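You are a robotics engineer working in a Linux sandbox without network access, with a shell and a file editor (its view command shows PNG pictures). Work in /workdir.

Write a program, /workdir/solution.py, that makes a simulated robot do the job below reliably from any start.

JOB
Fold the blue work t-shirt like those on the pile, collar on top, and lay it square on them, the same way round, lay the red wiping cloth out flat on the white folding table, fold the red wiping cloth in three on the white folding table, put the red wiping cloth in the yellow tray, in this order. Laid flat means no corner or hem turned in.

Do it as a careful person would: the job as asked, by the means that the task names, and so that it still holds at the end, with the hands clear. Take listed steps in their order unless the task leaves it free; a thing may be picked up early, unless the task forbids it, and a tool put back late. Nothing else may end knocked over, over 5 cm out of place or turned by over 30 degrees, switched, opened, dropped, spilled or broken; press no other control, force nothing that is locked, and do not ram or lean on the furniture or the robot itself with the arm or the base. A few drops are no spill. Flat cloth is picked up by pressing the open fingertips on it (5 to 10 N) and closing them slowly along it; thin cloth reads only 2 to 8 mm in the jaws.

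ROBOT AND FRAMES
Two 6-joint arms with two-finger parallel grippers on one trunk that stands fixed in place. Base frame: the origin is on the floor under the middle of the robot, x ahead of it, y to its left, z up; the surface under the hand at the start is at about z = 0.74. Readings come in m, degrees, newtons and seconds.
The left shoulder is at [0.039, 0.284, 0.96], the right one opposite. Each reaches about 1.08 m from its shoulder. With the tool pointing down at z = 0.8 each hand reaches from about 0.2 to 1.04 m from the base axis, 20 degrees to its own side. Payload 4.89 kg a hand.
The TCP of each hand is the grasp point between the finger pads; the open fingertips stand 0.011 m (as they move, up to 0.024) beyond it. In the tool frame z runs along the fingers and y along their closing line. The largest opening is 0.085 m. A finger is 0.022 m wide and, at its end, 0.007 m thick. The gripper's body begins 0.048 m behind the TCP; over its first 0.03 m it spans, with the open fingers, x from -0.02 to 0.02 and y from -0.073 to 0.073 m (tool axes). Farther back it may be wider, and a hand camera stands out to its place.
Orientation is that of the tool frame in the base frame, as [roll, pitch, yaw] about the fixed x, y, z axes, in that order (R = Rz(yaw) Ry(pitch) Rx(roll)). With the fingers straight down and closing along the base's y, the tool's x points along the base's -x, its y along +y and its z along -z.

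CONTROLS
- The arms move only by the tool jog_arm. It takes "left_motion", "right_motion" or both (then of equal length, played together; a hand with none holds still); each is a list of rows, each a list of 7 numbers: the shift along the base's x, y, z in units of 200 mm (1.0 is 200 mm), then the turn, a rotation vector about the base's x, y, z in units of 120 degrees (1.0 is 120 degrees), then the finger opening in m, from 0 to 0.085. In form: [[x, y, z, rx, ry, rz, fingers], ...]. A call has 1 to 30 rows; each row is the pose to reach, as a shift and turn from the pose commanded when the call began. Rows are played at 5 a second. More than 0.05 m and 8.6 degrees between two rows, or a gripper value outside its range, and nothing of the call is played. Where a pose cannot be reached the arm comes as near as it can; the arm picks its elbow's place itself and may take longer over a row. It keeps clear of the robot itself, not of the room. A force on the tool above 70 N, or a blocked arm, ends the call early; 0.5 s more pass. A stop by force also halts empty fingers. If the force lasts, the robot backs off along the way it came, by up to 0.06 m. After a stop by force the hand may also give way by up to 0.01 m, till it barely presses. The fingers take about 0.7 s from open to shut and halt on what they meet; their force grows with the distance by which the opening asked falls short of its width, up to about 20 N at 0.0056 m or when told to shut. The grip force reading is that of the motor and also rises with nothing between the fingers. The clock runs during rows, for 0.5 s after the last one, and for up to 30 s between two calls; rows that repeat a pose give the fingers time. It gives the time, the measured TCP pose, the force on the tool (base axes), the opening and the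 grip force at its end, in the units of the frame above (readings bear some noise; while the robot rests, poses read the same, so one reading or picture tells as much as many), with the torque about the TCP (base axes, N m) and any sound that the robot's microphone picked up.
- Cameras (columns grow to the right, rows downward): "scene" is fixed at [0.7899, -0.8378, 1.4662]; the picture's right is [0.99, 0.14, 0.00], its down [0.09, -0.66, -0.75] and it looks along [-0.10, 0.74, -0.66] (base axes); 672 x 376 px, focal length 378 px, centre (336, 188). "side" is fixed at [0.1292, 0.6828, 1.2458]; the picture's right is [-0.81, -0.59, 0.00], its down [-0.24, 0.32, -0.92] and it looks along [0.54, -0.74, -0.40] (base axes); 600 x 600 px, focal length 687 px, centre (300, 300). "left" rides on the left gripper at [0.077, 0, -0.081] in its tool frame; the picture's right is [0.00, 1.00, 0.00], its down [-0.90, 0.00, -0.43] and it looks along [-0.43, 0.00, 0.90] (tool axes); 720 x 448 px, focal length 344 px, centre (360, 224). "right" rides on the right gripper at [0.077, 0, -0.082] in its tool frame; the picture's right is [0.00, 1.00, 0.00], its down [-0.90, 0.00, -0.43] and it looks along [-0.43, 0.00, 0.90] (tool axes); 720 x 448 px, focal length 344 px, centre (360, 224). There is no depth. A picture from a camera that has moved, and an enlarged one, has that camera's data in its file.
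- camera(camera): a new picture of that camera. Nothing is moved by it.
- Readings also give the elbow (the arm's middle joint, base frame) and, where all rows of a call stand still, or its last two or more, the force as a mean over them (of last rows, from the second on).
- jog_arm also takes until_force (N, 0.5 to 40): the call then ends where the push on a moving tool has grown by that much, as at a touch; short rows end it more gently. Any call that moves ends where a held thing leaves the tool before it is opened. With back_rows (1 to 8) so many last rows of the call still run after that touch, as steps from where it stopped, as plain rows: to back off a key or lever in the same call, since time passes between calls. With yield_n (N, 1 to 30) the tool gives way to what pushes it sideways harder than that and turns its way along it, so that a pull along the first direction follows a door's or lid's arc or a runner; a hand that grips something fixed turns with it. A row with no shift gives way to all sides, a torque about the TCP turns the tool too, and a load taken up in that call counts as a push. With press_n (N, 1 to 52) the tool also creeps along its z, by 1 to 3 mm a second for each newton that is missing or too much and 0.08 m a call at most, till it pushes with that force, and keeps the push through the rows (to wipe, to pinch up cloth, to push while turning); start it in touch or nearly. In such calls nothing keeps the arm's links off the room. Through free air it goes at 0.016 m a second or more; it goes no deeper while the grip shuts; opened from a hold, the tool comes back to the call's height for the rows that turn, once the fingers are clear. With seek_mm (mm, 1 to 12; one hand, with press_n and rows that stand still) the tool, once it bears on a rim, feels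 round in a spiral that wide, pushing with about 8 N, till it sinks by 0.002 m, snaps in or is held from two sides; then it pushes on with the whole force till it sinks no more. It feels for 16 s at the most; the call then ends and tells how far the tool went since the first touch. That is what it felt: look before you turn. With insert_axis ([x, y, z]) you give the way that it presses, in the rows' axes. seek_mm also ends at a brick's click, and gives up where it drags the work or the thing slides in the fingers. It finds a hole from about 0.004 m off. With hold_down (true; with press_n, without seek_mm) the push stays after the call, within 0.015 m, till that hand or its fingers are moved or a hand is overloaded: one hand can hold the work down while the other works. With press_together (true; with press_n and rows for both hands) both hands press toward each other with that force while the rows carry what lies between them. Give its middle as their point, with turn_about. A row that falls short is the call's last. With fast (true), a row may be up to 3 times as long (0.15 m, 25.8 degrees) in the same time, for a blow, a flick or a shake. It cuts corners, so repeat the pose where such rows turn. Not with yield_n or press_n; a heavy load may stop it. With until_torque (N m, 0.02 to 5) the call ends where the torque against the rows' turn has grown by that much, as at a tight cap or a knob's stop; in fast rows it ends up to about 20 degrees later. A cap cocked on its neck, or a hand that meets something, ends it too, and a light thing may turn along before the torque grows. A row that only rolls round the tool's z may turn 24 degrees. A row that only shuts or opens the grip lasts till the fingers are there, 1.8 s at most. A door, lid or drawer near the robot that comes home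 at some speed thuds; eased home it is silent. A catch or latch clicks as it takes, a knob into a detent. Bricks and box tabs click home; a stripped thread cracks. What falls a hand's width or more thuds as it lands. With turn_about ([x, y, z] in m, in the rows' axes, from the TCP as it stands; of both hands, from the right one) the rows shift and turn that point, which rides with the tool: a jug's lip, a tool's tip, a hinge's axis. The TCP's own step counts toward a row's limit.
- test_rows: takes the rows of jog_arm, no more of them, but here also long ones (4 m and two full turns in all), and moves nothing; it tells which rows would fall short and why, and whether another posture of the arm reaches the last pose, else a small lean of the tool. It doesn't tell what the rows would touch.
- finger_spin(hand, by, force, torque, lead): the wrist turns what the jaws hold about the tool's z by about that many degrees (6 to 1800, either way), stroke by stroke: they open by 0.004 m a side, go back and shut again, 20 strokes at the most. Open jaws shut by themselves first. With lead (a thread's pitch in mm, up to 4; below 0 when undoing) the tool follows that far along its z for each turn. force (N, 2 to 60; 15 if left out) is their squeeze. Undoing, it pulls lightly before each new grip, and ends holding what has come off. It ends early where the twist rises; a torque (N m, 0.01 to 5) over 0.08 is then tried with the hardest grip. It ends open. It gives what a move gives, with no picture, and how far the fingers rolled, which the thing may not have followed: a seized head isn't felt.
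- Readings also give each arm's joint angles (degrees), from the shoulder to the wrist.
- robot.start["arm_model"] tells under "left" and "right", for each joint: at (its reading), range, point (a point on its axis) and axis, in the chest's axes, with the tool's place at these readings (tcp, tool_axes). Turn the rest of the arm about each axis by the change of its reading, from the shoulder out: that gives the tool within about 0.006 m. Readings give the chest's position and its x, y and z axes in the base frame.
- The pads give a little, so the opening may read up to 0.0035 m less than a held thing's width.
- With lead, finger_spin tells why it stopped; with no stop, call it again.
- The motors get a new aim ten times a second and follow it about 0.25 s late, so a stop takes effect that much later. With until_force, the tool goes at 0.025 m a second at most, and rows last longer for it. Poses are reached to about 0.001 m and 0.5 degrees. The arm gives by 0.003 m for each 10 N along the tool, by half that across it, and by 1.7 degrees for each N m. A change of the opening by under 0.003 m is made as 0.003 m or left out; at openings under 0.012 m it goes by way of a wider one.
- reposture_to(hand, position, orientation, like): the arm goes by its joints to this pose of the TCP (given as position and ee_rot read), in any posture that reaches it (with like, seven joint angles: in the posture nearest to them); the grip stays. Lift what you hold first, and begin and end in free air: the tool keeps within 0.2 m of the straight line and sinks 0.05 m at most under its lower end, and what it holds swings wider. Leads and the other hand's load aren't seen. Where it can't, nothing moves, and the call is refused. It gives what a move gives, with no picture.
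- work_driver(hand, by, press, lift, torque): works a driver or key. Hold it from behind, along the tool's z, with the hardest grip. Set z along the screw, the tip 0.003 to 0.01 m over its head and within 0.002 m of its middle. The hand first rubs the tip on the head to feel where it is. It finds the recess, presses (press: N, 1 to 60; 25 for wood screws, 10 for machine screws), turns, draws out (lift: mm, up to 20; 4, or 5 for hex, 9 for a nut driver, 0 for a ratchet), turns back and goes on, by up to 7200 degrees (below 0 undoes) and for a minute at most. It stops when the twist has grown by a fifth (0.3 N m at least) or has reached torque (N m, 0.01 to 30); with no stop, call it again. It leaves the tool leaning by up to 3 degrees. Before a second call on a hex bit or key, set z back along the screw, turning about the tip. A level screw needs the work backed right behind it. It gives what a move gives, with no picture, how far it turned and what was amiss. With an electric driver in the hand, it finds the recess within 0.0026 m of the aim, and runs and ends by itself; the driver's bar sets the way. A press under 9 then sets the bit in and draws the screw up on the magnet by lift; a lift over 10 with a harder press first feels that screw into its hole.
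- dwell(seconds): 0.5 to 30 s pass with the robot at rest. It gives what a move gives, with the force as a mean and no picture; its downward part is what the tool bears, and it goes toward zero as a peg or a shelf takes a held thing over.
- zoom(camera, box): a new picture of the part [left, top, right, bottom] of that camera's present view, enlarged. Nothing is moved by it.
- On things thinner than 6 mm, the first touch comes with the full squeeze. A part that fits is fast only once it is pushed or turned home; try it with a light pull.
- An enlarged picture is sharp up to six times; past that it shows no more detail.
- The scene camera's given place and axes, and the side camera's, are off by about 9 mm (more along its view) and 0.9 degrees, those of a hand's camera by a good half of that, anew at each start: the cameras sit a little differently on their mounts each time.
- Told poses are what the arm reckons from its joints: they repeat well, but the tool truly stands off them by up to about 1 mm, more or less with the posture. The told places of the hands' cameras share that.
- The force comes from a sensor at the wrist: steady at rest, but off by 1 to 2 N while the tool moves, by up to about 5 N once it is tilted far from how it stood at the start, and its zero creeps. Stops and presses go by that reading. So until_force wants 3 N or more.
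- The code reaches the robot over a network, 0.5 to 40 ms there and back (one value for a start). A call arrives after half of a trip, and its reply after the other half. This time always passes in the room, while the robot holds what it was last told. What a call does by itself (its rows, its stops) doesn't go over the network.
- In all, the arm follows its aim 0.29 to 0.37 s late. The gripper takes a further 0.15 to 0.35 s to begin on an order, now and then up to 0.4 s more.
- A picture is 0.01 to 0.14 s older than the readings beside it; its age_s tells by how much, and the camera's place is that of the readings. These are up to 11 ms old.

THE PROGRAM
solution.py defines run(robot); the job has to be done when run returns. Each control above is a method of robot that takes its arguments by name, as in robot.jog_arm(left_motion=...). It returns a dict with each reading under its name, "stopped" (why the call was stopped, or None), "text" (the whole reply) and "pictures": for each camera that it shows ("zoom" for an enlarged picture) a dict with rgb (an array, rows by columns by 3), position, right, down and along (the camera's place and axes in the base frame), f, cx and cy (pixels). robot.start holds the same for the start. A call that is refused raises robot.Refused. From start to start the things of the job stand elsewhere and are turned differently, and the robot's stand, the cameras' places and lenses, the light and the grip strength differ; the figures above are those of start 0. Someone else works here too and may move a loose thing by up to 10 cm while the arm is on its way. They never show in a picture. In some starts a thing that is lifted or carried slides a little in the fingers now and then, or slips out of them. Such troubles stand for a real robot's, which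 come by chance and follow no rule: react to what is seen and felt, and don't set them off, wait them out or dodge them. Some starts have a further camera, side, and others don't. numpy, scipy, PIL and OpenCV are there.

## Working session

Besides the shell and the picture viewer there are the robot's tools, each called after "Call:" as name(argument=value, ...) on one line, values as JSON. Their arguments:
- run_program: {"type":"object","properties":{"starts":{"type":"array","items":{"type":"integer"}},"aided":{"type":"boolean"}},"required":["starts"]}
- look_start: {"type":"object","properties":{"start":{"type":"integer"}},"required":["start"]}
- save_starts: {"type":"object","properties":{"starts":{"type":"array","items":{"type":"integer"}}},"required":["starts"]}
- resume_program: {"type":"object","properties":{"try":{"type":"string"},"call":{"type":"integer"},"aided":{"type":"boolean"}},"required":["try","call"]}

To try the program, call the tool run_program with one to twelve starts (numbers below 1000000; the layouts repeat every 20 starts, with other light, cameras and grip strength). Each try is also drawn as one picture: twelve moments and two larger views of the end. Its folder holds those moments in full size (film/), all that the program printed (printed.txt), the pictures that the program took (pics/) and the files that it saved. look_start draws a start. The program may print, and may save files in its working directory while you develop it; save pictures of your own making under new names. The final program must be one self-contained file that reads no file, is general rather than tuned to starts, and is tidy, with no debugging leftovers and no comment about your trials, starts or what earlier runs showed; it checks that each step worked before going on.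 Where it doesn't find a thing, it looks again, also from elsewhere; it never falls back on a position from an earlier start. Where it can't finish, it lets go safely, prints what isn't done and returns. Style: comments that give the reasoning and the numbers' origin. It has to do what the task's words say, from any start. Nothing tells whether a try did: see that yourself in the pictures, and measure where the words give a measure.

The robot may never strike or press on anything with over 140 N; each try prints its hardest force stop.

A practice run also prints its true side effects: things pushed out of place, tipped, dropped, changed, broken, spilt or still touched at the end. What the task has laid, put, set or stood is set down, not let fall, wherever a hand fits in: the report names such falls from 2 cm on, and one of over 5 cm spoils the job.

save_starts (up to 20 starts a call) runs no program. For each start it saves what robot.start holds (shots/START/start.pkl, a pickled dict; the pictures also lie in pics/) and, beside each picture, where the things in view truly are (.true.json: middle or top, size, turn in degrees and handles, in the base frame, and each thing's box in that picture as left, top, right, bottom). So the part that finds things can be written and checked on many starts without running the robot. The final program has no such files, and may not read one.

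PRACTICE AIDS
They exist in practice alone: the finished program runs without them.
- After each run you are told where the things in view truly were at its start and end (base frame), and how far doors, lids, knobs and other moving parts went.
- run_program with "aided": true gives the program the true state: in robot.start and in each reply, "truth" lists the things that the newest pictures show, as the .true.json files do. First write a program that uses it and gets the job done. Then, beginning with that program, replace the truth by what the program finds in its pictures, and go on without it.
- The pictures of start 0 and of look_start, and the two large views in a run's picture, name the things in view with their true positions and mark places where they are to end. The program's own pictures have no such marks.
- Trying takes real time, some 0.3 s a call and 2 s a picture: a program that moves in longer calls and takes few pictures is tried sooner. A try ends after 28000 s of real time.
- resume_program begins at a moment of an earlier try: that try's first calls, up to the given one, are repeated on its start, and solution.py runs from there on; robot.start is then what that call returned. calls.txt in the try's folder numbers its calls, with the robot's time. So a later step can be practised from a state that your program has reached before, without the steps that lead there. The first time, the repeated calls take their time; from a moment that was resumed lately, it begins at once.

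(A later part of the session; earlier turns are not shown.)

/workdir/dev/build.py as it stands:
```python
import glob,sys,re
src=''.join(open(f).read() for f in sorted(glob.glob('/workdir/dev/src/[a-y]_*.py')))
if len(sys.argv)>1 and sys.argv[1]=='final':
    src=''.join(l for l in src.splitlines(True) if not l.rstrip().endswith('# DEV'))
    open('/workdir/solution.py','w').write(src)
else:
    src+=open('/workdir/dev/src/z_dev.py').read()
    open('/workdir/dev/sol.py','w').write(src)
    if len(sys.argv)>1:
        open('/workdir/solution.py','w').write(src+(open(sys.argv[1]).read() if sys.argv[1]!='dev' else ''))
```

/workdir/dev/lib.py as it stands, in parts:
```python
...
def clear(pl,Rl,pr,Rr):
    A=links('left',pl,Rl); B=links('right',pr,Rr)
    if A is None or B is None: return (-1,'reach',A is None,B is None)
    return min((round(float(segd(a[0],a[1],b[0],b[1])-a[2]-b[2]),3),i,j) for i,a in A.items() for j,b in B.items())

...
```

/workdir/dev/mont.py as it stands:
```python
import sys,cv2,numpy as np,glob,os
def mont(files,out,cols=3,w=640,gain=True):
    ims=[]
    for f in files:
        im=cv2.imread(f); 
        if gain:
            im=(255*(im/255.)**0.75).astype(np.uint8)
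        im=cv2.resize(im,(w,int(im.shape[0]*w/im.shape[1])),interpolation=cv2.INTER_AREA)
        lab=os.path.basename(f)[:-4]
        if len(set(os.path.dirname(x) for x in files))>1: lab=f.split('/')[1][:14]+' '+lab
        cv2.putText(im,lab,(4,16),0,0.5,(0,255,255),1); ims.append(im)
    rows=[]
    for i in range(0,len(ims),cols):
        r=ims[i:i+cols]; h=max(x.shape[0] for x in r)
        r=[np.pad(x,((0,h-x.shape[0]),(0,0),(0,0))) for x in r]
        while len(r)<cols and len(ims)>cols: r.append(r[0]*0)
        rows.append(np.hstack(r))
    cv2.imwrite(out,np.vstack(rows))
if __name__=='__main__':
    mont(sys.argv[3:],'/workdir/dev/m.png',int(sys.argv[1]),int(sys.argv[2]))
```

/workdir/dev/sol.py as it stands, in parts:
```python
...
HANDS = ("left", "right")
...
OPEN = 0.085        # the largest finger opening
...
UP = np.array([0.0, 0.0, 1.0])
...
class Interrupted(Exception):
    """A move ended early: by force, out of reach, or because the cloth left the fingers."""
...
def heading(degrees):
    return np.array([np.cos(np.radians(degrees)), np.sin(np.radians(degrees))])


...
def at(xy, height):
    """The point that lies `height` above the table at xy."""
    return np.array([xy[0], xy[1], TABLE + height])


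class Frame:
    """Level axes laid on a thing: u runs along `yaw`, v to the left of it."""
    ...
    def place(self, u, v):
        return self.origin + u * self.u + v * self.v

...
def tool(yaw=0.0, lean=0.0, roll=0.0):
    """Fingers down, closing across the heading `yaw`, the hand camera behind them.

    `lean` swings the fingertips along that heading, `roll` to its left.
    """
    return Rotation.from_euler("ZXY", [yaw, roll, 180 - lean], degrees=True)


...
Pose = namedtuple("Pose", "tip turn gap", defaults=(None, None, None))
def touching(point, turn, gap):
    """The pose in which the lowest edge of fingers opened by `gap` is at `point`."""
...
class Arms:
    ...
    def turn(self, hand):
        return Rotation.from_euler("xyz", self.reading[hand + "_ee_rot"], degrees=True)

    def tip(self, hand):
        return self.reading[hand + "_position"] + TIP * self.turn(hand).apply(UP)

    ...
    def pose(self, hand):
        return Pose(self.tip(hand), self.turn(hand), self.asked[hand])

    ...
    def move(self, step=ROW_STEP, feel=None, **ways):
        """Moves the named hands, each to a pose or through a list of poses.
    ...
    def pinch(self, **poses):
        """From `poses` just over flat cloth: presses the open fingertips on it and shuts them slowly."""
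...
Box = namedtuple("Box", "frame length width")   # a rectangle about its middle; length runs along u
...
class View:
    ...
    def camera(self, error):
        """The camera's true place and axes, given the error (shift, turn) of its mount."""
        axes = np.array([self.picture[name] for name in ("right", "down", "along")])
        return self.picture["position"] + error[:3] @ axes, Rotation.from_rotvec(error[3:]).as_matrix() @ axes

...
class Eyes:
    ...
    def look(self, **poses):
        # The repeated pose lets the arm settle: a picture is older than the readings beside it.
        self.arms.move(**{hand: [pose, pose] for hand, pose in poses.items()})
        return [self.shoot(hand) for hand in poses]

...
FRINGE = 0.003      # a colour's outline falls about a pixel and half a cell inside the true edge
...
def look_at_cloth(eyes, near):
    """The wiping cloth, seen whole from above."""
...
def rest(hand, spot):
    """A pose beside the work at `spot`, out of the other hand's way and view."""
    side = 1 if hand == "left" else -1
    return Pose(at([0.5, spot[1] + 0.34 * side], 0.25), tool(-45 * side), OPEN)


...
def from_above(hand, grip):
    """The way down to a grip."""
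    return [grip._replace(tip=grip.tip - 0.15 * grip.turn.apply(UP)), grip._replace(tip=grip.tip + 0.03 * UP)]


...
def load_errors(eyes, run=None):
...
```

View /workdir/dev/m.png

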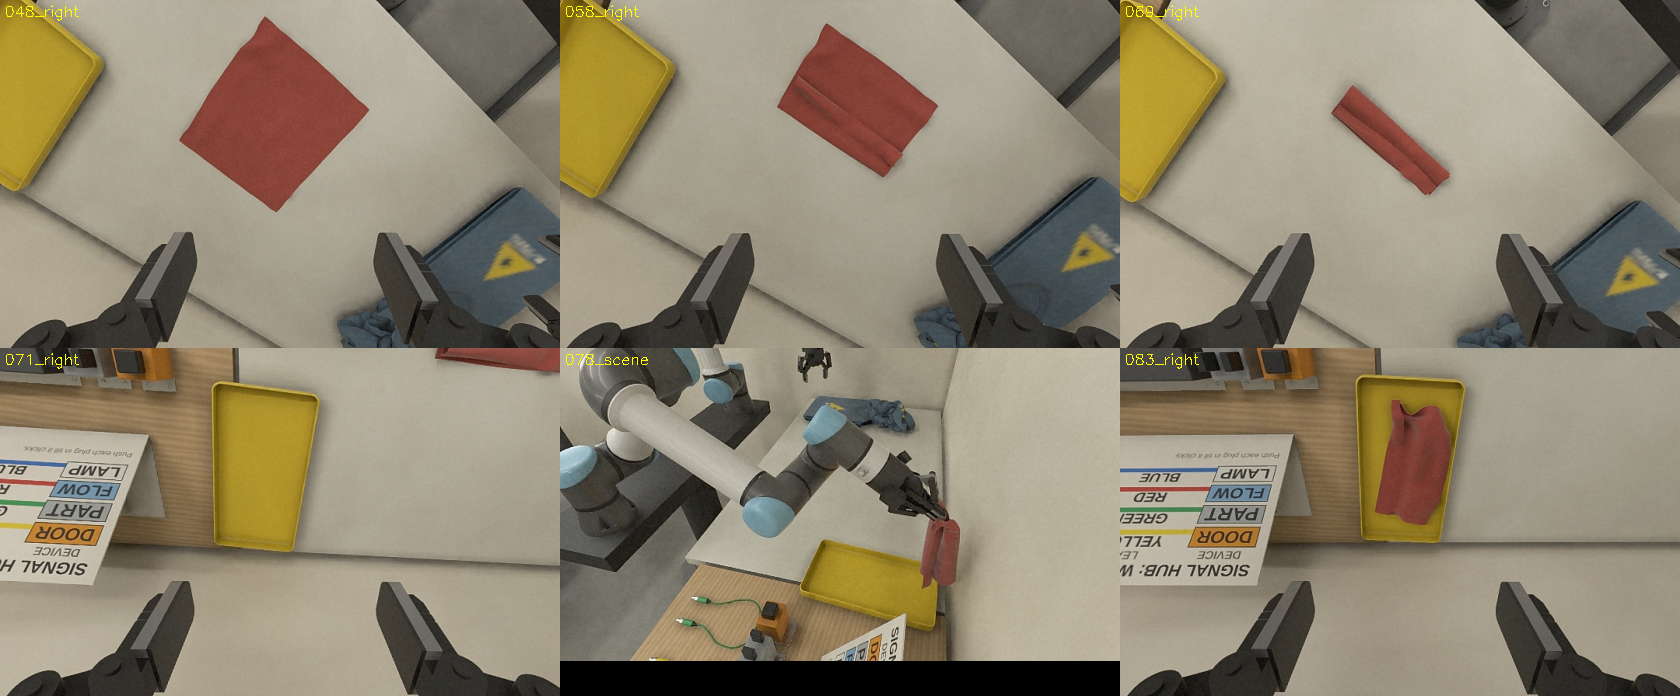

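```bash
cd /workdir; cat > dev/e4.py <<'EOF'
def zfold(arms, box, spot, nip=0.06, inset=0.045, tilt=35, short=0.03, low=0.02, opengap=0.04):
    frame, half = box.frame, box.width / 2 - inset
    third = (box.length + 2 * FRINGE) / 3
    line = third / 2
    pivot = -third / 2 + nip / 2
    turns = {hand: tool(frame.yaw - 90 * side) for hand, side in zip(HANDS, (1, -1))}
    grips = {hand: touching(at(frame.place(line, side * half), 0.005), turns[hand], nip) for hand, side in zip(HANDS, (1, -1))}
    arms.move(**{hand: from_above(hand, grip) for hand, grip in grips.items()})
    if not arms.pinch(**grips):
        raise Interrupted("the pinch is empty")
    arms.robot.camera(camera='scene')
    r = third - short
    def st(u, up, t):
        return {hand: Pose(at(frame.place(u, side * (half + 0.001)), up), Rotation.from_rotvec(-t * np.r_[frame.v, 0], degrees=True) * turns[hand]) for hand, side in zip(HANDS, (1, -1))}
    way = [st(pivot + 0.7 * r, 0.5 * r, 0), st(pivot, 0.85 * r, tilt / 3), st(pivot - 0.7 * r, 0.6 * r, 2 * tilt / 3), st(pivot - r, low, tilt)]
    arms.move(step=0.02, **{hand: [w[hand] for w in way] for hand in HANDS})
    arms.robot.camera(camera='scene')
    arms.move(**{hand: [Pose(gap=opengap)] * 3 + [Pose(arms.tip(hand) - 0.04 * arms.turn(hand).apply(UP)), Pose(arms.tip(hand) - 0.12 * arms.turn(hand).apply(UP))] for hand in HANDS})
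    arms.move(left=rest("left", spot))
def close_up(eyes, c):
    eyes.look(right=Pose(at(c + [0, -0.2], 0.06), tool(90, 35), OPEN))
@guarded
def run(arms, eyes):
    load_errors(eyes)
    spot = np.array([0.6, 0.0])
    cloth = look_at_cloth(eyes, spot)
    zfold(arms, cloth.box, spot)
    cloth = look_at_cloth(eyes, spot)
    close_up(eyes, cloth.box.frame.origin)
EOF
python3 dev/build.py dev/e4.py
```

```text
(no output)
```

Call:
resume_program(try="021_start14", call=35, aided=true)

```text
start 14: the program ran to its end; ended at 115 s after 14 calls; force stops 0; side effects: none; picture: runs/022_start14/film.png
truly, at the start (base frame, m): blue work t-shirt middle [0.718, 0.16, 0.742], its own corners (two of the hem, then the upper outer ends) [[0.351, 0.409, 0.742], [0.351, -0.089, 0.742], [0.901, -0.202, 0.741], [0.9, 0.522, 0.741]], the middle of its top edge [1.031, 0.16, 0.742], 100% lying open; red wiping cloth middle [0.583, -0.209, 0.756], its own corners [[0.522, -0.156, 0.741], [0.476, -0.246, 0.741], [0.714, -0.249, 0.741], [0.579, -0.102, 0.741]], 34% lying open; white folding table top [0.705, 0.163, 0.74], turned 90.0 degrees; wiper tray top [0.883, -0.418, 0.744], turned 87.0 degrees; yellow tray middle [0.883, -0.418, 0.755], turned 87.0 degrees; green lead middle [0.571, -0.61, 0.743]; green plug middle [0.461, -0.578, 0.747], turned 90.0 degrees; folded blue t-shirt middle [0.555, 0.613, 0.769], turned -89.0 degrees
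truly, at the end (base frame, m): blue work t-shirt middle [0.825, 0.559, 0.786], its own corners (two of the hem, then the upper outer ends) [[0.789, 0.525, 0.742], [0.86, 0.623, 0.742], [0.852, 0.587, 0.745], [0.769, 0.679, 0.743]], the middle of its top edge [0.884, 0.542, 0.745], 13% lying open; red wiping cloth middle [0.538, 0.0, 0.743], its own corners [[0.479, 0.133, 0.741], [0.476, -0.129, 0.742], [0.587, -0.128, 0.75], [0.591, 0.13, 0.742]], 40% lying open; white folding table top [0.705, 0.163, 0.74], turned 90.0 degrees; wiper tray top [0.883, -0.418, 0.744], turned 87.0 degrees; folded blue t-shirt middle [0.555, 0.613, 0.769], turned -89.0 degrees; green plug middle [0.461, -0.578, 0.747], turned 90.0 degrees; folded blue t-shirt middle [0.56, 0.619, 0.75], turned -92.0 degrees; green lead middle [0.571, -0.61, 0.743]; yellow tray middle [0.883, -0.418, 0.755], turned 87.0 degrees; green plug middle [0.461, -0.642, 0.747], turned 90.0 degrees
cloth [ 0.613 -0.003] area 0.0766 box -0.5 0.296 0.266 fill 0.974 shade 0.9412776 corners 0.8 0.9 0.9 1.4
cloth [ 0.533 -0.001] area 0.0295 box -1.5 0.114 0.268 fill 0.963 shade 0.8403978 corners 0.8 1.0 1.2 1.4
```

```bash
cd /workdir; cat runs/022_start14/log.txt | cut -c1-330; ls runs/022_start14/pics; python3 dev/mont.py 2 800 $(ls runs/022_start14/pics/*.png | tail -4)
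```

```text
 90.2 real 229 rows  2 r [ 0.593 -0.005  1.167] err 0.000 F [0.3, 0.3, 0.1] gap 0.0832   
   TRUTH blue work centre [0.825, 0.559, 0.786] own_corners [[0.789, 0.525, 0.742], [0.86, 0.623, 0.742], [0.852, 0.587, 0.745], [0.769, 0.679, 0.743]] corners [[0.705, 0.561, 0.834], [0.904, 0.45, 0.759], [0.945, 0.578, 0.752], [0.746, 0.672, 0.742]] neck [0.884, 0.542, 0.745] top_z 0.881 lies_open 0.13
   TRUTH red wipin centre [0.612, -0.001, 0.741] own_corners [[0.465, 0.131, 0.741], [0.467, -0.13, 0.741], [0.757, -0.129, 0.742], [0.759, 0.131, 0.741]] corners [[0.465, 0.131, 0.741], [0.467, -0.13, 0.741], [0.757, -0.129, 0.742], [0.759, 0.131, 0.741]] top_z 0.747 lies_open 0.99
   TRUTH folded bl centre [0.555, 0.613, 0.769] yaw -89.0
   TRUTH folded bl centre [0.56, 0.619, 0.75] yaw -92.0
cloth [ 0.613 -0.003] area 0.0766 box -0.5 0.296 0.266 fill 0.974 shade 0.9412776 corners 0.8 0.9 0.9 1.4
 93.4 real   3 rows 11 l [0.664 0.084 0.769] err 0.000 F [0.7, -0.3, 1.0] gap 0.0601 r [ 0.662 -0.091  0.769] err 0.000 F [0.6, -0.1, 0.2] gap 0.0601   
 94.5 real   1 rows  2 l [0.664 0.085 0.739] err 0.000 F [0.2, -0.3, 0.4] gap 0.0601 r [ 0.662 -0.091  0.739] err 0.001 F [0.1, 0.0, -0.1] gap 0.0601   
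101.3 real  18 rows  3 l [0.664 0.085 0.741] err 0.002 F [1.0, 1.0, 7.9] gap 0.0048 r [ 0.663 -0.091  0.741] err 0.003 F [0.4, 0.4, 7.9] gap 0.0023 {'press_n': 7, 'insert_axis': [0, 0, -1]}  
104.2 real  11 rows 11 l [0.521 0.087 0.757] err 0.003 F [1.2, -0.2, -0.4] gap 0.0020 r [ 0.52  -0.091  0.756] err 0.004 F [0.1, 0.8, -0.3] gap 0.0023   
106.8 real   9 rows  6 l [0.454 0.087 0.856] err 0.001 F [1.2, -0.5, -1.2] gap 0.0400 r [ 0.451 -0.091  0.855] err 0.001 F [0.2, 0.9, -0.9] gap 0.0404   
108.9 real   1 rows  7 l [0.5   0.341 0.99 ] err 0.001 F [0.2, -0.3, 0.3] gap 0.0852   
111.4 real   2 rows  9 r [ 0.593 -0.006  1.168] err 0.001 F [0.3, 0.6, 0.1] gap 0.0852   
   TRUTH red wipin centre [0.538, 0.0, 0.743] own_corners [[0.479, 0.133, 0.741], [0.476, -0.129, 0.742], [0.587, -0.128, 0.75], [0.591, 0.13, 0.742]] corners [[0.479, 0.133, 0.741], [0.476, -0.129, 0.742], [0.585, -0.134, 0.743], [0.591, 0.13, 0.742]] top_z 0.759 lies_open 0.4
cloth [ 0.533 -0.001] area 0.0295 box -1.5 0.114 0.268 fill 0.963 shade 0.8403978 corners 0.8 1.0 1.2 1.4
114.6 real   3 rows 11 r [ 0.534 -0.201  0.8  ] err 0.001 F [-1.1, -0.1, -1.2] gap 0.0852   
   TRUTH yellow tr centre [0.883, -0.418, 0.755] yaw 87.0
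errors {'left': [0.0047, 0.00105, -0.00373, 0.01523, 0.00262, 0.00296], 'right': [0.00061, -0.00787, -0.00629, 0.0078, 0.01566, -0.00238]}
049_right.json
049_right.png
051_right.json
051_right.png
057_scene.json
057_scene.png
059_scene.json
059_scene.png
064_right.json
064_right.png
066_right.json
066_right.png
```

View /workdir/dev/m.png

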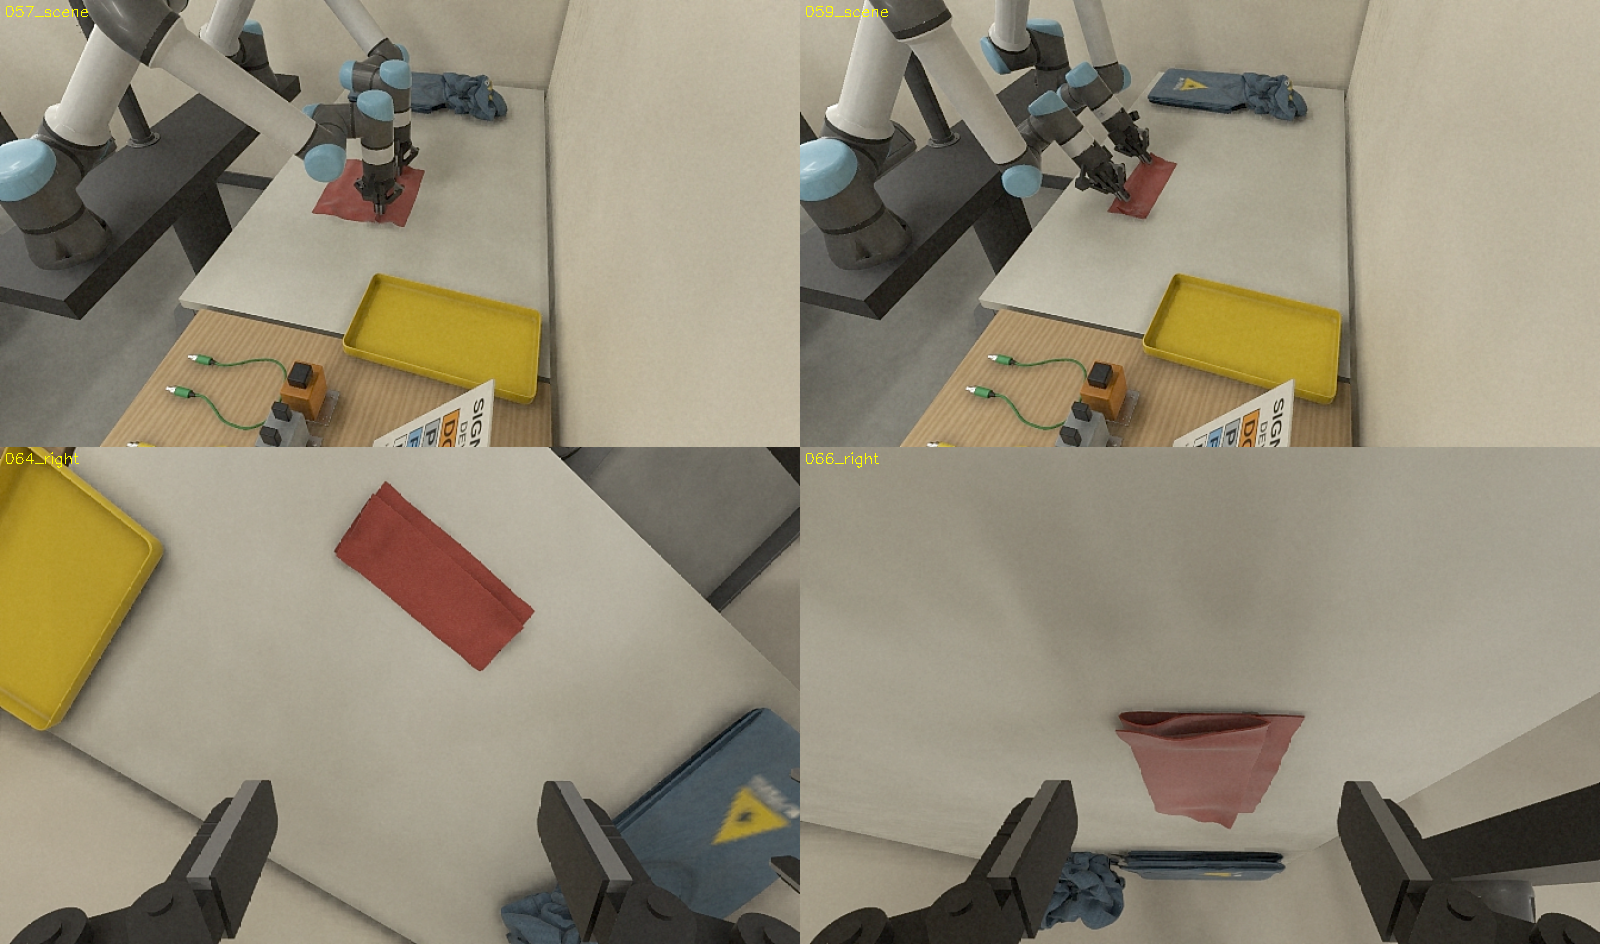

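```bash
cd /workdir; python3 - <<'EOF'
s=open('dev/e4.py').read()
s=s.replace("pivot = -third / 2 + nip / 2","pivot = -third / 2 + 0.012").replace("    arms.robot.camera(camera='scene')\n","")
s=s.replace("@guarded","""def lift_strip(arms, eyes, box, spot, nip=0.06, out=0.005):
    frame = box.frame
    half = box.width / 2 + FRINGE - nip / 2 + out
    grips = {hand: touching(at(frame.place(0, side * half), 0.012), tool(frame.yaw), nip) for hand, side in zip(HANDS, (1, -1))}
    arms.move(**{hand: from_above(hand, grip) for hand, grip in grips.items()})
    if not arms.pinch(**grips):
        raise Interrupted("the pinch is empty")
    def st(u, up, more=0):
        return {hand: Pose(at(frame.place(u, side * (half + more)), up)) for hand, side in zip(HANDS, (1, -1))}
    def follow(*way, **k):
        arms.move(**{hand: [w[hand] for w in way] for hand in HANDS}, **k)
    follow(st(0, 0.03, 0.002), st(0.05, 0.07, 0.002), step=0.02)
    arms.robot.camera(camera='scene')
    arms.robot.zoom(camera='scene', box=[230, 100, 400, 220])
    follow(st(0.1, 0.07, 0.002), st(0.1, 0.012, 0.002), step=0.02)
    arms.move(**{hand: [Pose(gap=nip)] * 4 + [Pose(arms.tip(hand) + 0.02 * UP), Pose(arms.tip(hand) + 0.1 * UP)] for hand in HANDS})
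    arms.move(left=rest("left", spot))
@guarded""")
s+="""    lift_strip(arms, eyes, cloth.box, spot)
    cloth = look_at_cloth(eyes, spot)
    close_up(eyes, cloth.box.frame.origin)
"""
open('dev/e4.py','w').write(s)
EOF
python3 dev/build.py dev/e4.py
```

```text
(no output)
```

Call:
resume_program(try="021_start14", call=35, aided=true)

```text
start 14: the program ran to its end; ended at 147 s after 25 calls; force stops 0; side effects: none; picture: runs/023_start14/film.png
truly, at the start (base frame, m): blue work t-shirt middle [0.718, 0.16, 0.742], its own corners (two of the hem, then the upper outer ends) [[0.351, 0.409, 0.742], [0.351, -0.089, 0.742], [0.901, -0.202, 0.741], [0.9, 0.522, 0.741]], the middle of its top edge [1.031, 0.16, 0.742], 100% lying open; red wiping cloth middle [0.583, -0.209, 0.756], its own corners [[0.522, -0.156, 0.741], [0.476, -0.246, 0.741], [0.714, -0.249, 0.741], [0.579, -0.102, 0.741]], 34% lying open; white folding table top [0.705, 0.163, 0.74], turned 90.0 degrees; wiper tray top [0.883, -0.418, 0.744], turned 87.0 degrees; yellow tray middle [0.883, -0.418, 0.755], turned 87.0 degrees; green lead middle [0.571, -0.61, 0.743]; green plug middle [0.461, -0.578, 0.747], turned 90.0 degrees; folded blue t-shirt middle [0.555, 0.613, 0.769], turned -89.0 degrees
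truly, at the end (base frame, m): blue work t-shirt middle [0.825, 0.559, 0.786], its own corners (two of the hem, then the upper outer ends) [[0.789, 0.525, 0.742], [0.86, 0.623, 0.742], [0.852, 0.587, 0.745], [0.769, 0.679, 0.743]], the middle of its top edge [0.884, 0.542, 0.745], 13% lying open; red wiping cloth middle [0.567, -0.005, 0.743], its own corners [[0.467, 0.131, 0.741], [0.465, -0.132, 0.742], [0.666, -0.139, 0.744], [0.677, 0.12, 0.741]], 70% lying open; white folding table top [0.705, 0.163, 0.74], turned 90.0 degrees; wiper tray top [0.883, -0.418, 0.744], turned 87.0 degrees; folded blue t-shirt middle [0.555, 0.613, 0.769], turned -89.0 degrees; yellow tray middle [0.883, -0.418, 0.755], turned 87.0 degrees; green plug middle [0.461, -0.578, 0.747], turned 90.0 degrees; folded blue t-shirt middle [0.56, 0.619, 0.75], turned -92.0 degrees; green lead middle [0.571, -0.61, 0.743]; green plug middle [0.461, -0.642, 0.747], turned 90.0 degrees
cloth [ 0.613 -0.002] area 0.0766 box -0.5 0.296 0.266 fill 0.974 shade 0.9370545 corners 1.0 1.2 1.3 1.6
cloth [ 0.52  -0.001] area 0.0287 box -0.75 0.112 0.268 fill 0.962 shade 0.81237036 corners 0.6 1.0 1.1 1.2
cloth [ 0.569 -0.006] area 0.0533 box -2.5 0.211 0.267 fill 0.945 shade 0.8563145 corners 1.0 1.2 1.4 1.8 5.9
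```

```bash
cd /workdir; d=$(ls -d runs/023*); grep -v "TRUTH [bf]" $d/log.txt | cut -c1-330; python3 dev/mont.py 3 600 $(ls $d/pics/*.png | tail -6)
```

```text
 90.2 real   1 rows  2 r [ 0.592 -0.005  1.167] err 0.001 F [0.3, 0.4, 0.5] gap 0.0832   
   TRUTH red wipin centre [0.612, -0.001, 0.741] own_corners [[0.465, 0.131, 0.741], [0.467, -0.13, 0.741], [0.757, -0.129, 0.742], [0.759, 0.131, 0.741]] corners [[0.465, 0.131, 0.741], [0.467, -0.13, 0.741], [0.757, -0.129, 0.742], [0.759, 0.131, 0.741]] top_z 0.747 lies_open 0.99
cloth [ 0.613 -0.002] area 0.0766 box -0.5 0.296 0.266 fill 0.974 shade 0.9370545 corners 1.0 1.2 1.3 1.6
 93.4 real   3 rows 11 l [0.664 0.085 0.769] err 0.000 F [0.8, -0.1, 0.7] gap 0.0601 r [ 0.663 -0.091  0.77 ] err 0.001 F [0.5, 0.0, 0.1] gap 0.0601   
 94.5 real   1 rows  2 l [0.664 0.085 0.739] err 0.000 F [0.2, -0.6, 0.4] gap 0.0601 r [ 0.662 -0.091  0.739] err 0.000 F [-0.1, 0.3, 0.1] gap 0.0601   
101.2 real  21 rows  3 l [0.664 0.084 0.741] err 0.003 F [1.4, 0.5, 6.1] gap 0.0048 r [ 0.663 -0.091  0.741] err 0.003 F [0.7, 0.3, 7.9] gap 0.0023 {'press_n': 7, 'insert_axis': [0, 0, -1]}  
104.1 real  10 rows 11 l [0.503 0.087 0.757] err 0.003 F [1.0, -0.8, -0.5] gap 0.0020 r [ 0.502 -0.091  0.757] err 0.003 F [0.2, 0.8, -0.2] gap 0.0023   
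106.7 real   6 rows  6 l [0.435 0.088 0.854] err 0.001 F [1.3, 0.0, -0.6] gap 0.0400 r [ 0.434 -0.09   0.855] err 0.001 F [0.2, 0.5, -0.8] gap 0.0404   
108.8 real   1 rows  7 l [0.499 0.339 0.991] err 0.001 F [0.6, 0.2, 0.0] gap 0.0852   
111.3 real   1 rows  9 r [ 0.593 -0.006  1.168] err 0.001 F [0.1, 0.1, 0.3] gap 0.0852   
   TRUTH red wipin centre [0.525, 0.0, 0.742] own_corners [[0.465, 0.132, 0.741], [0.466, -0.13, 0.742], [0.574, -0.129, 0.748], [0.575, 0.131, 0.744]] corners [[0.465, 0.132, 0.741], [0.466, -0.13, 0.742], [0.573, -0.135, 0.743], [0.575, 0.131, 0.744]] top_z 0.757 lies_open 0.37
cloth [ 0.52  -0.001] area 0.0287 box -0.75 0.112 0.268 fill 0.962 shade 0.81237036 corners 0.6 1.0 1.1 1.2
114.5 real   3 rows 11 r [ 0.52  -0.201  0.799] err 0.001 F [-0.9, 0.4, -1.4] gap 0.0852   
   TRUTH yellow tr centre [0.883, -0.418, 0.755] yaw 87.0
119.0 real   3 rows 15 l [0.521 0.111 0.776] err 0.000 F [0.3, -0.3, 0.4] gap 0.0592 r [ 0.518 -0.113  0.776] err 0.000 F [0.2, 0.1, 0.3] gap 0.0592   
120.1 real   1 rows  2 l [0.522 0.111 0.746] err 0.000 F [0.5, -0.2, 0.1] gap 0.0592 r [ 0.519 -0.113  0.746] err 0.001 F [-0.1, -0.1, 0.2] gap 0.0592   
131.0 real  34 rows  3 l [0.522 0.107 0.743] err 0.005 F [0.9, -11.0, 5.9] gap 0.0068 r [ 0.519 -0.109  0.743] err 0.005 F [-0.5, 9.8, 6.5] gap 0.0072 {'press_n': 7, 'insert_axis': [0, 0, -1]}  
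132.9 real   6 rows  6 l [0.57  0.11  0.807] err 0.005 F [-0.5, -19.4, 0.4] gap 0.0085 r [ 0.567 -0.113  0.808] err 0.004 F [0.5, 19.6, -0.5] gap 0.0075   
135.0 real   7 rows  6 l [0.622 0.11  0.753] err 0.002 F [-0.6, -22.4, 0.4] gap 0.0088 r [ 0.618 -0.115  0.752] err 0.001 F [1.0, 22.6, 0.0] gap 0.0075   
139.4 real   8 rows  7 l [0.623 0.118 0.852] err 0.009 F [0.5, 0.1, 0.2] gap 0.0608 r [ 0.619 -0.123  0.851] err 0.008 F [0.1, -0.3, -0.3] gap 0.0608   
141.5 real   1 rows  7 l [0.5  0.34 0.99] err 0.001 F [0.1, -0.2, 0.0] gap 0.0852   
144.1 real   2 rows  9 r [ 0.593 -0.005  1.167] err 0.000 F [0.0, 0.4, 0.4] gap 0.0852   
   TRUTH red wipin centre [0.567, -0.005, 0.743] own_corners [[0.467, 0.131, 0.741], [0.465, -0.132, 0.742], [0.666, -0.139, 0.744], [0.677, 0.12, 0.741]] corners [[0.465, -0.132, 0.742], [0.666, -0.139, 0.744], [0.677, 0.12, 0.741], [0.467, 0.131, 0.741]] top_z 0.759 lies_open 0.7
cloth [ 0.569 -0.006] area 0.0533 box -2.5 0.211 0.267 fill 0.945 shade 0.8563145 corners 1.0 1.2 1.4 1.8 5.9
147.3 real   2 rows 11 r [ 0.569 -0.206  0.8  ] err 0.000 F [-1.4, -0.4, -1.2] gap 0.0852   
errors {'left': [0.0047, 0.00105, -0.00373, 0.01523, 0.00262, 0.00296], 'right': [0.00061, -0.00787, -0.00629, 0.0078, 0.01566, -0.00238]}
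```

View /workdir/dev/m.png

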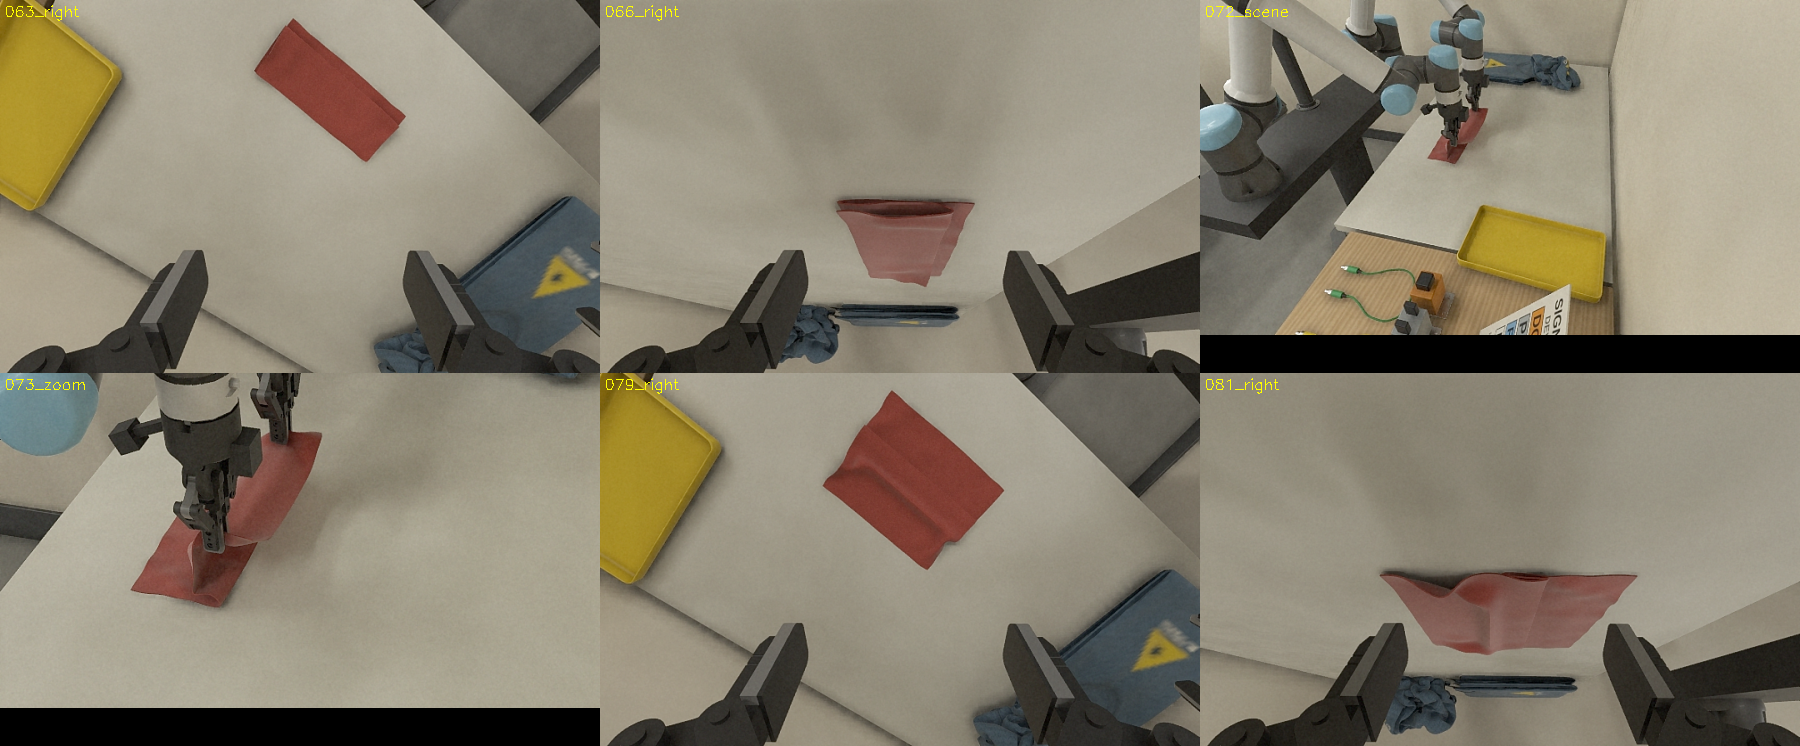

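```bash
cd /workdir; cat > dev/t_pair.py <<'EOF'
import sys; sys.path.insert(0,'/workdir/dev')
import numpy as np, lib, sol
from scipy.spatial.transform import Rotation as Rot
def pair(c, yaw, half, up, tilt, lean=0):
    f=sol.Frame(c,yaw); out=[]
    for side in (1,-1):
        R=Rot.from_rotvec(-tilt*np.r_[f.v,0],degrees=True)*sol.tool(yaw-90*side,lean)
        out+=[sol.at(f.place(0,side*half),up)-0.0245*R.apply([0,0,1]),R]
    return lib.clear(*out)
for c in ((0.5,0),(0.6,0),(0.7,0),(0.6,-0.1),(0.7,-0.1),(0.7,0.1)):
  for yaw in (0,-45,-70,-90,45,70,90):
    print(c,yaw,*['%s'%(pair(c,yaw,0.1,0.02,t,l)[0],) for l in (0,12) for t in (-35,0,35)],sep='\t')
EOF
python3 dev/t_pair.py
```

```text
(0.5, 0)	0	0.111	0.109	0.107	0.15	0.15	0.15
(0.5, 0)	-45	0.103	0.092	0.087	0.15	0.15	0.15
(0.5, 0)	-70	0.077	0.052	0.041	0.15	0.15	0.137
(0.5, 0)	-90	0.049	0.026	0.016	0.15	0.133	0.125
(0.5, 0)	45	0.103	0.092	0.087	0.15	0.15	0.15
(0.5, 0)	70	0.077	0.052	0.041	0.15	0.15	0.137
(0.5, 0)	90	0.049	0.026	0.016	0.15	0.133	0.125
(0.6, 0)	0	0.112	0.11	0.109	0.15	0.15	0.15
(0.6, 0)	-45	0.101	0.089	0.084	0.15	0.15	0.15
(0.6, 0)	-70	0.072	0.047	0.038	0.15	0.148	0.134
(0.6, 0)	-90	0.042	0.021	0.014	0.15	0.13	0.123
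(0.6, 0)	45	0.101	0.089	0.084	0.15	0.15	0.15
(0.6, 0)	70	0.072	0.047	0.038	0.15	0.148	0.134
(0.6, 0)	90	0.042	0.021	0.014	0.15	0.13	0.123
(0.7, 0)	0	0.112	0.111	0.11	0.15	0.15	0.15
(0.7, 0)	-45	-1	0.086	0.082	-1	0.15	0.15
(0.7, 0)	-70	-1	0.044	0.036	-1	0.145	0.133
(0.7, 0)	-90	-1	0.018	0.012	-1	0.116	0.108
(0.7, 0)	45	-1	0.086	0.082	-1	0.15	0.15
(0.7, 0)	70	-1	0.044	0.036	-1	0.145	0.133
(0.7, 0)	90	-1	0.018	0.012	-1	0.116	0.108
(0.6, -0.1)	0	0.112	0.11	0.109	0.15	0.15	0.15
(0.6, -0.1)	-45	-1	0.099	0.097	-1	0.15	0.15
(0.6, -0.1)	-70	-1	0.06	0.053	-1	0.15	0.146
(0.6, -0.1)	-90	-1	0.03	0.022	-1	0.136	0.126
(0.6, -0.1)	45	0.093	0.074	0.066	0.15	0.15	0.15
(0.6, -0.1)	70	0.06	0.035	0.023	0.15	0.139	0.126
(0.6, -0.1)	90	0.032	0.014	0.01	0.145	0.126	0.117
(0.7, -0.1)	0	0.112	0.111	0.111	0.15	0.15	0.15
(0.7, -0.1)	-45	-1	0.096	0.094	-1	0.15	0.15
(0.7, -0.1)	-70	-1	0.055	0.049	-1	0.15	0.143
(0.7, -0.1)	-90	-1	0.025	0.018	-1	-1	0.113
(0.7, -0.1)	45	0.092	0.072	0.066	-1	0.15	0.15
(0.7, -0.1)	70	0.056	0.032	0.023	-1	0.137	0.125
(0.7, -0.1)	90	0.028	0.012	0.009	-1	0.116	0.091
(0.7, 0.1)	0	0.112	0.111	0.111	0.15	0.15	0.15
(0.7, 0.1)	-45	0.092	0.072	0.066	-1	0.15	0.15
(0.7, 0.1)	-70	0.056	0.032	0.023	-1	0.137	0.125
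(0.7, 0.1)	-90	0.028	0.012	0.009	-1	0.116	0.091
(0.7, 0.1)	45	-1	0.096	0.094	-1	0.15	0.15
(0.7, 0.1)	70	-1	0.055	0.049	-1	0.15	0.143
(0.7, 0.1)	90	-1	0.025	0.018	-1	-1	0.113
```

```bash
cd /workdir; cat > dev/e4.py <<'EOF'
def abreast(frame, u, half, up, tilt=0.0):
    swing = Rotation.from_rotvec(tilt * np.r_[frame.v, 0], degrees=True)
    return {hand: Pose(at(frame.place(u, side * half), up), swing * tool(frame.yaw - 90 * side, 15)) for hand, side in zip(HANDS, (1, -1))}
def follow(arms, *stations, **options):
    arms.move(**{hand: [poses[hand] for poses in stations] for hand in HANDS}, **options)
def nip(arms, poses, gap):
    grips = {hand: touching(pose.tip, pose.turn, gap) for hand, pose in poses.items()}
    arms.move(**{hand: from_above(hand, grip) for hand, grip in grips.items()})
    if not arms.pinch(**grips):
        raise Interrupted("the pinch is empty")
def release(arms, spot, gap=0.04):
    arms.move(**{hand: [Pose(gap=gap)] * 3 + [Pose(arms.tip(hand) - 0.04 * arms.turn(hand).apply(UP)), Pose(arms.tip(hand) - 0.12 * arms.turn(hand).apply(UP))] for hand in HANDS})
    arms.move(left=rest("left", spot))
def across(box, short):
    """frame whose u runs along the short (or long) side, yaw in -45..135"""
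    yaw = box.frame.yaw + (0 if (box.length < box.width) == short else 90)
    yaw = (yaw + 45) % 180 - 45
    a, b = sorted((box.length, box.width), reverse=not short)
    return Box(Frame(box.frame.origin, yaw), a + 2 * FRINGE, b + 2 * FRINGE), (1 if yaw > 45 else -1)
def zfold(arms, box, way, spot, inset=0.045, tilt=35, short=0.03, low=0.02):
    frame, half = box.frame, box.width / 2 - inset
    third = box.length / 3
    nip(arms, abreast(frame, -way * third / 2, half, 0.005), 0.06)
    pivot, r = third / 2 - 0.008, third - short
    follow(arms, *[abreast(frame, way * (pivot + k * r), half + 0.001, up, way * t * tilt) for k, up, t in ((-0.7, 0.5 * r, 0), (0, 0.85 * r, 0.33), (0.7, 0.6 * r, 0.66), (1, low, 1))], step=0.02)
    release(arms, spot)
def close_up(eyes, box):
    yaw = box.frame.yaw + (90 if box.frame.yaw < 45 else -90)
    eyes.look(right=Pose(at(box.frame.origin - 0.21 * heading(yaw), 0.06), tool(yaw, 35), OPEN))
    eyes.arms.move(right=Pose(eyes.arms.tip('right') + 0.1 * UP))
def carry(arms, box, way, goal, lay, spot, gap=0.05, off=0.004, inset=0.045):
    frame, half = box.frame, box.width / 2 - inset
    u = way * (box.length / 2 + off - gap / 2)
    nip(arms, abreast(frame, u, half, 0.008, way * 3), gap)
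    drop = box.length - 0.02
    follow(arms, abreast(frame, u - way * 0.02, half + 0.001, 0.04), abreast(frame, -way * 0.03, half + 0.001, drop + 0.05), step=0.025)
    follow(arms, abreast(goal, -lay * box.length / 2, half + 0.001, drop + 0.05, lay * 15), step=0.03)
    arms.robot.zoom(camera='scene', box=[200, 70, 440, 240])
    follow(arms, *[abreast(goal, lay * u, half + 0.001, up, lay * t) for u, up, t in ((-box.length / 2 + 0.01, drop + 0.005, 15), (-box.length / 2 + 0.04, drop - 0.02, 20), (box.length / 2 - 0.025, 0.02, 35))], step=0.02)
    release(arms, spot)
@guarded
def run(arms, eyes):
    load_errors(eyes)
    spot = np.array([0.6, 0.0])
    cloth = look_at_cloth(eyes, spot)
    box, way = across(cloth.box, True)
    zfold(arms, box, way, spot)
    cloth = look_at_cloth(eyes, spot)
    box, way = across(cloth.box, True)
    close_up(eyes, box)
    carry(arms, box, way, Frame((0.65, -0.1), 90), 1, spot)
    cloth = look_at_cloth(eyes, spot)
    close_up(eyes, across(cloth.box, True)[0])
EOF
python3 dev/build.py dev/e4.py
```

```text
(no output)
```

Call:
resume_program(try="021_start14", call=35, aided=true)

```text
start 14: the program ran to its end; ended at 106 s after 6 calls; force stops 0; side effects: wiper is still touched; picture: runs/024_start14/film.png
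truly, at the start (base frame, m): blue work t-shirt middle [0.718, 0.16, 0.742], its own corners (two of the hem, then the upper outer ends) [[0.351, 0.409, 0.742], [0.351, -0.089, 0.742], [0.901, -0.202, 0.741], [0.9, 0.522, 0.741]], the middle of its top edge [1.031, 0.16, 0.742], 100% lying open; red wiping cloth middle [0.583, -0.209, 0.756], its own corners [[0.522, -0.156, 0.741], [0.476, -0.246, 0.741], [0.714, -0.249, 0.741], [0.579, -0.102, 0.741]], 34% lying open; white folding table top [0.705, 0.163, 0.74], turned 90.0 degrees; wiper tray top [0.883, -0.418, 0.744], turned 87.0 degrees; yellow tray middle [0.883, -0.418, 0.755], turned 87.0 degrees; green lead middle [0.571, -0.61, 0.743]; green plug middle [0.461, -0.578, 0.747], turned 90.0 degrees; folded blue t-shirt middle [0.555, 0.613, 0.769], turned -89.0 degrees
truly, at the end (base frame, m): blue work t-shirt middle [0.825, 0.559, 0.786], its own corners (two of the hem, then the upper outer ends) [[0.789, 0.525, 0.742], [0.86, 0.623, 0.742], [0.852, 0.587, 0.745], [0.769, 0.679, 0.743]], the middle of its top edge [0.884, 0.542, 0.745], 13% lying open; red wiping cloth middle [0.612, 0.061, 0.757], its own corners [[0.466, 0.131, 0.741], [0.476, 0.02, 0.741], [0.756, 0.017, 0.744], [0.759, 0.121, 0.741]], 39% lying open; white folding table top [0.705, 0.163, 0.74], turned 90.0 degrees; wiper tray top [0.883, -0.418, 0.744], turned 87.0 degrees
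cloth [ 0.613 -0.002] area 0.0766 box -0.5 0.296 0.266 fill 0.974 shade 0.9370545 corners 1.0 1.2 1.3 1.6
run:1028 | zfold:1006 | follow:986 | move:153 Interrupted('a pose was out of reach')
```

```bash
cd /workdir; d=$(ls -d runs/024*); grep -v "TRUTH [bf]" $d/log.txt | cut -c1-250; python3 dev/mont.py 3 600 $(ls $d/pics/*.png | tail -5)
```

```text
 90.2 real   1 rows  2 r [ 0.592 -0.005  1.167] err 0.001 F [0.3, 0.4, 0.5] gap 0.0832   
   TRUTH red wipin centre [0.612, -0.001, 0.741] own_corners [[0.465, 0.131, 0.741], [0.467, -0.13, 0.741], [0.757, -0.129, 0.742], [0.759, 0.131, 0.741]] corners [[0.465, 0.131, 0.741], [0.467, -0.13, 0.741], [0.757, -0.129, 0.742], [0.759, 0.131, 0
cloth [ 0.613 -0.002] area 0.0766 box -0.5 0.296 0.266 fill 0.974 shade 0.9370545 corners 1.0 1.2 1.3 1.6
 95.4 real   5 rows 21 l [ 0.508 -0.047  0.772] err 0.000 F [0.8, -0.1, -0.1] gap 0.0612 r [ 0.717 -0.048  0.772] err 0.001 F [0.2, 0.2, 0.5] gap 0.0605   
 96.5 real   1 rows  2 l [ 0.508 -0.047  0.742] err 0.000 F [0.8, 0.0, 0.1] gap 0.0612 r [ 0.716 -0.049  0.742] err 0.001 F [-0.2, 0.1, 0.4] gap 0.0605   
103.4 real  17 rows  3 l [ 0.509 -0.047  0.743] err 0.002 F [0.7, -1.1, 7.8] gap 0.0036 r [ 0.717 -0.049  0.744] err 0.002 F [0.3, 0.3, 8.2] gap 0.0023 {'press_n': 7, 'insert_axis': [0, 0, -1]}  
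105.7 real   8 rows 11 l [0.505 0.064 0.778] err 0.037 F [2.5, -0.7, -0.1] gap 0.0032 r [0.718 0.056 0.78 ] err 0.044 F [-0.7, 0.0, 1.2] gap 0.0023   
errors {'left': [0.0047, 0.00105, -0.00373, 0.01523, 0.00262, 0.00296], 'right': [0.00061, -0.00787, -0.00629, 0.0078, 0.01566, -0.00238]}
```

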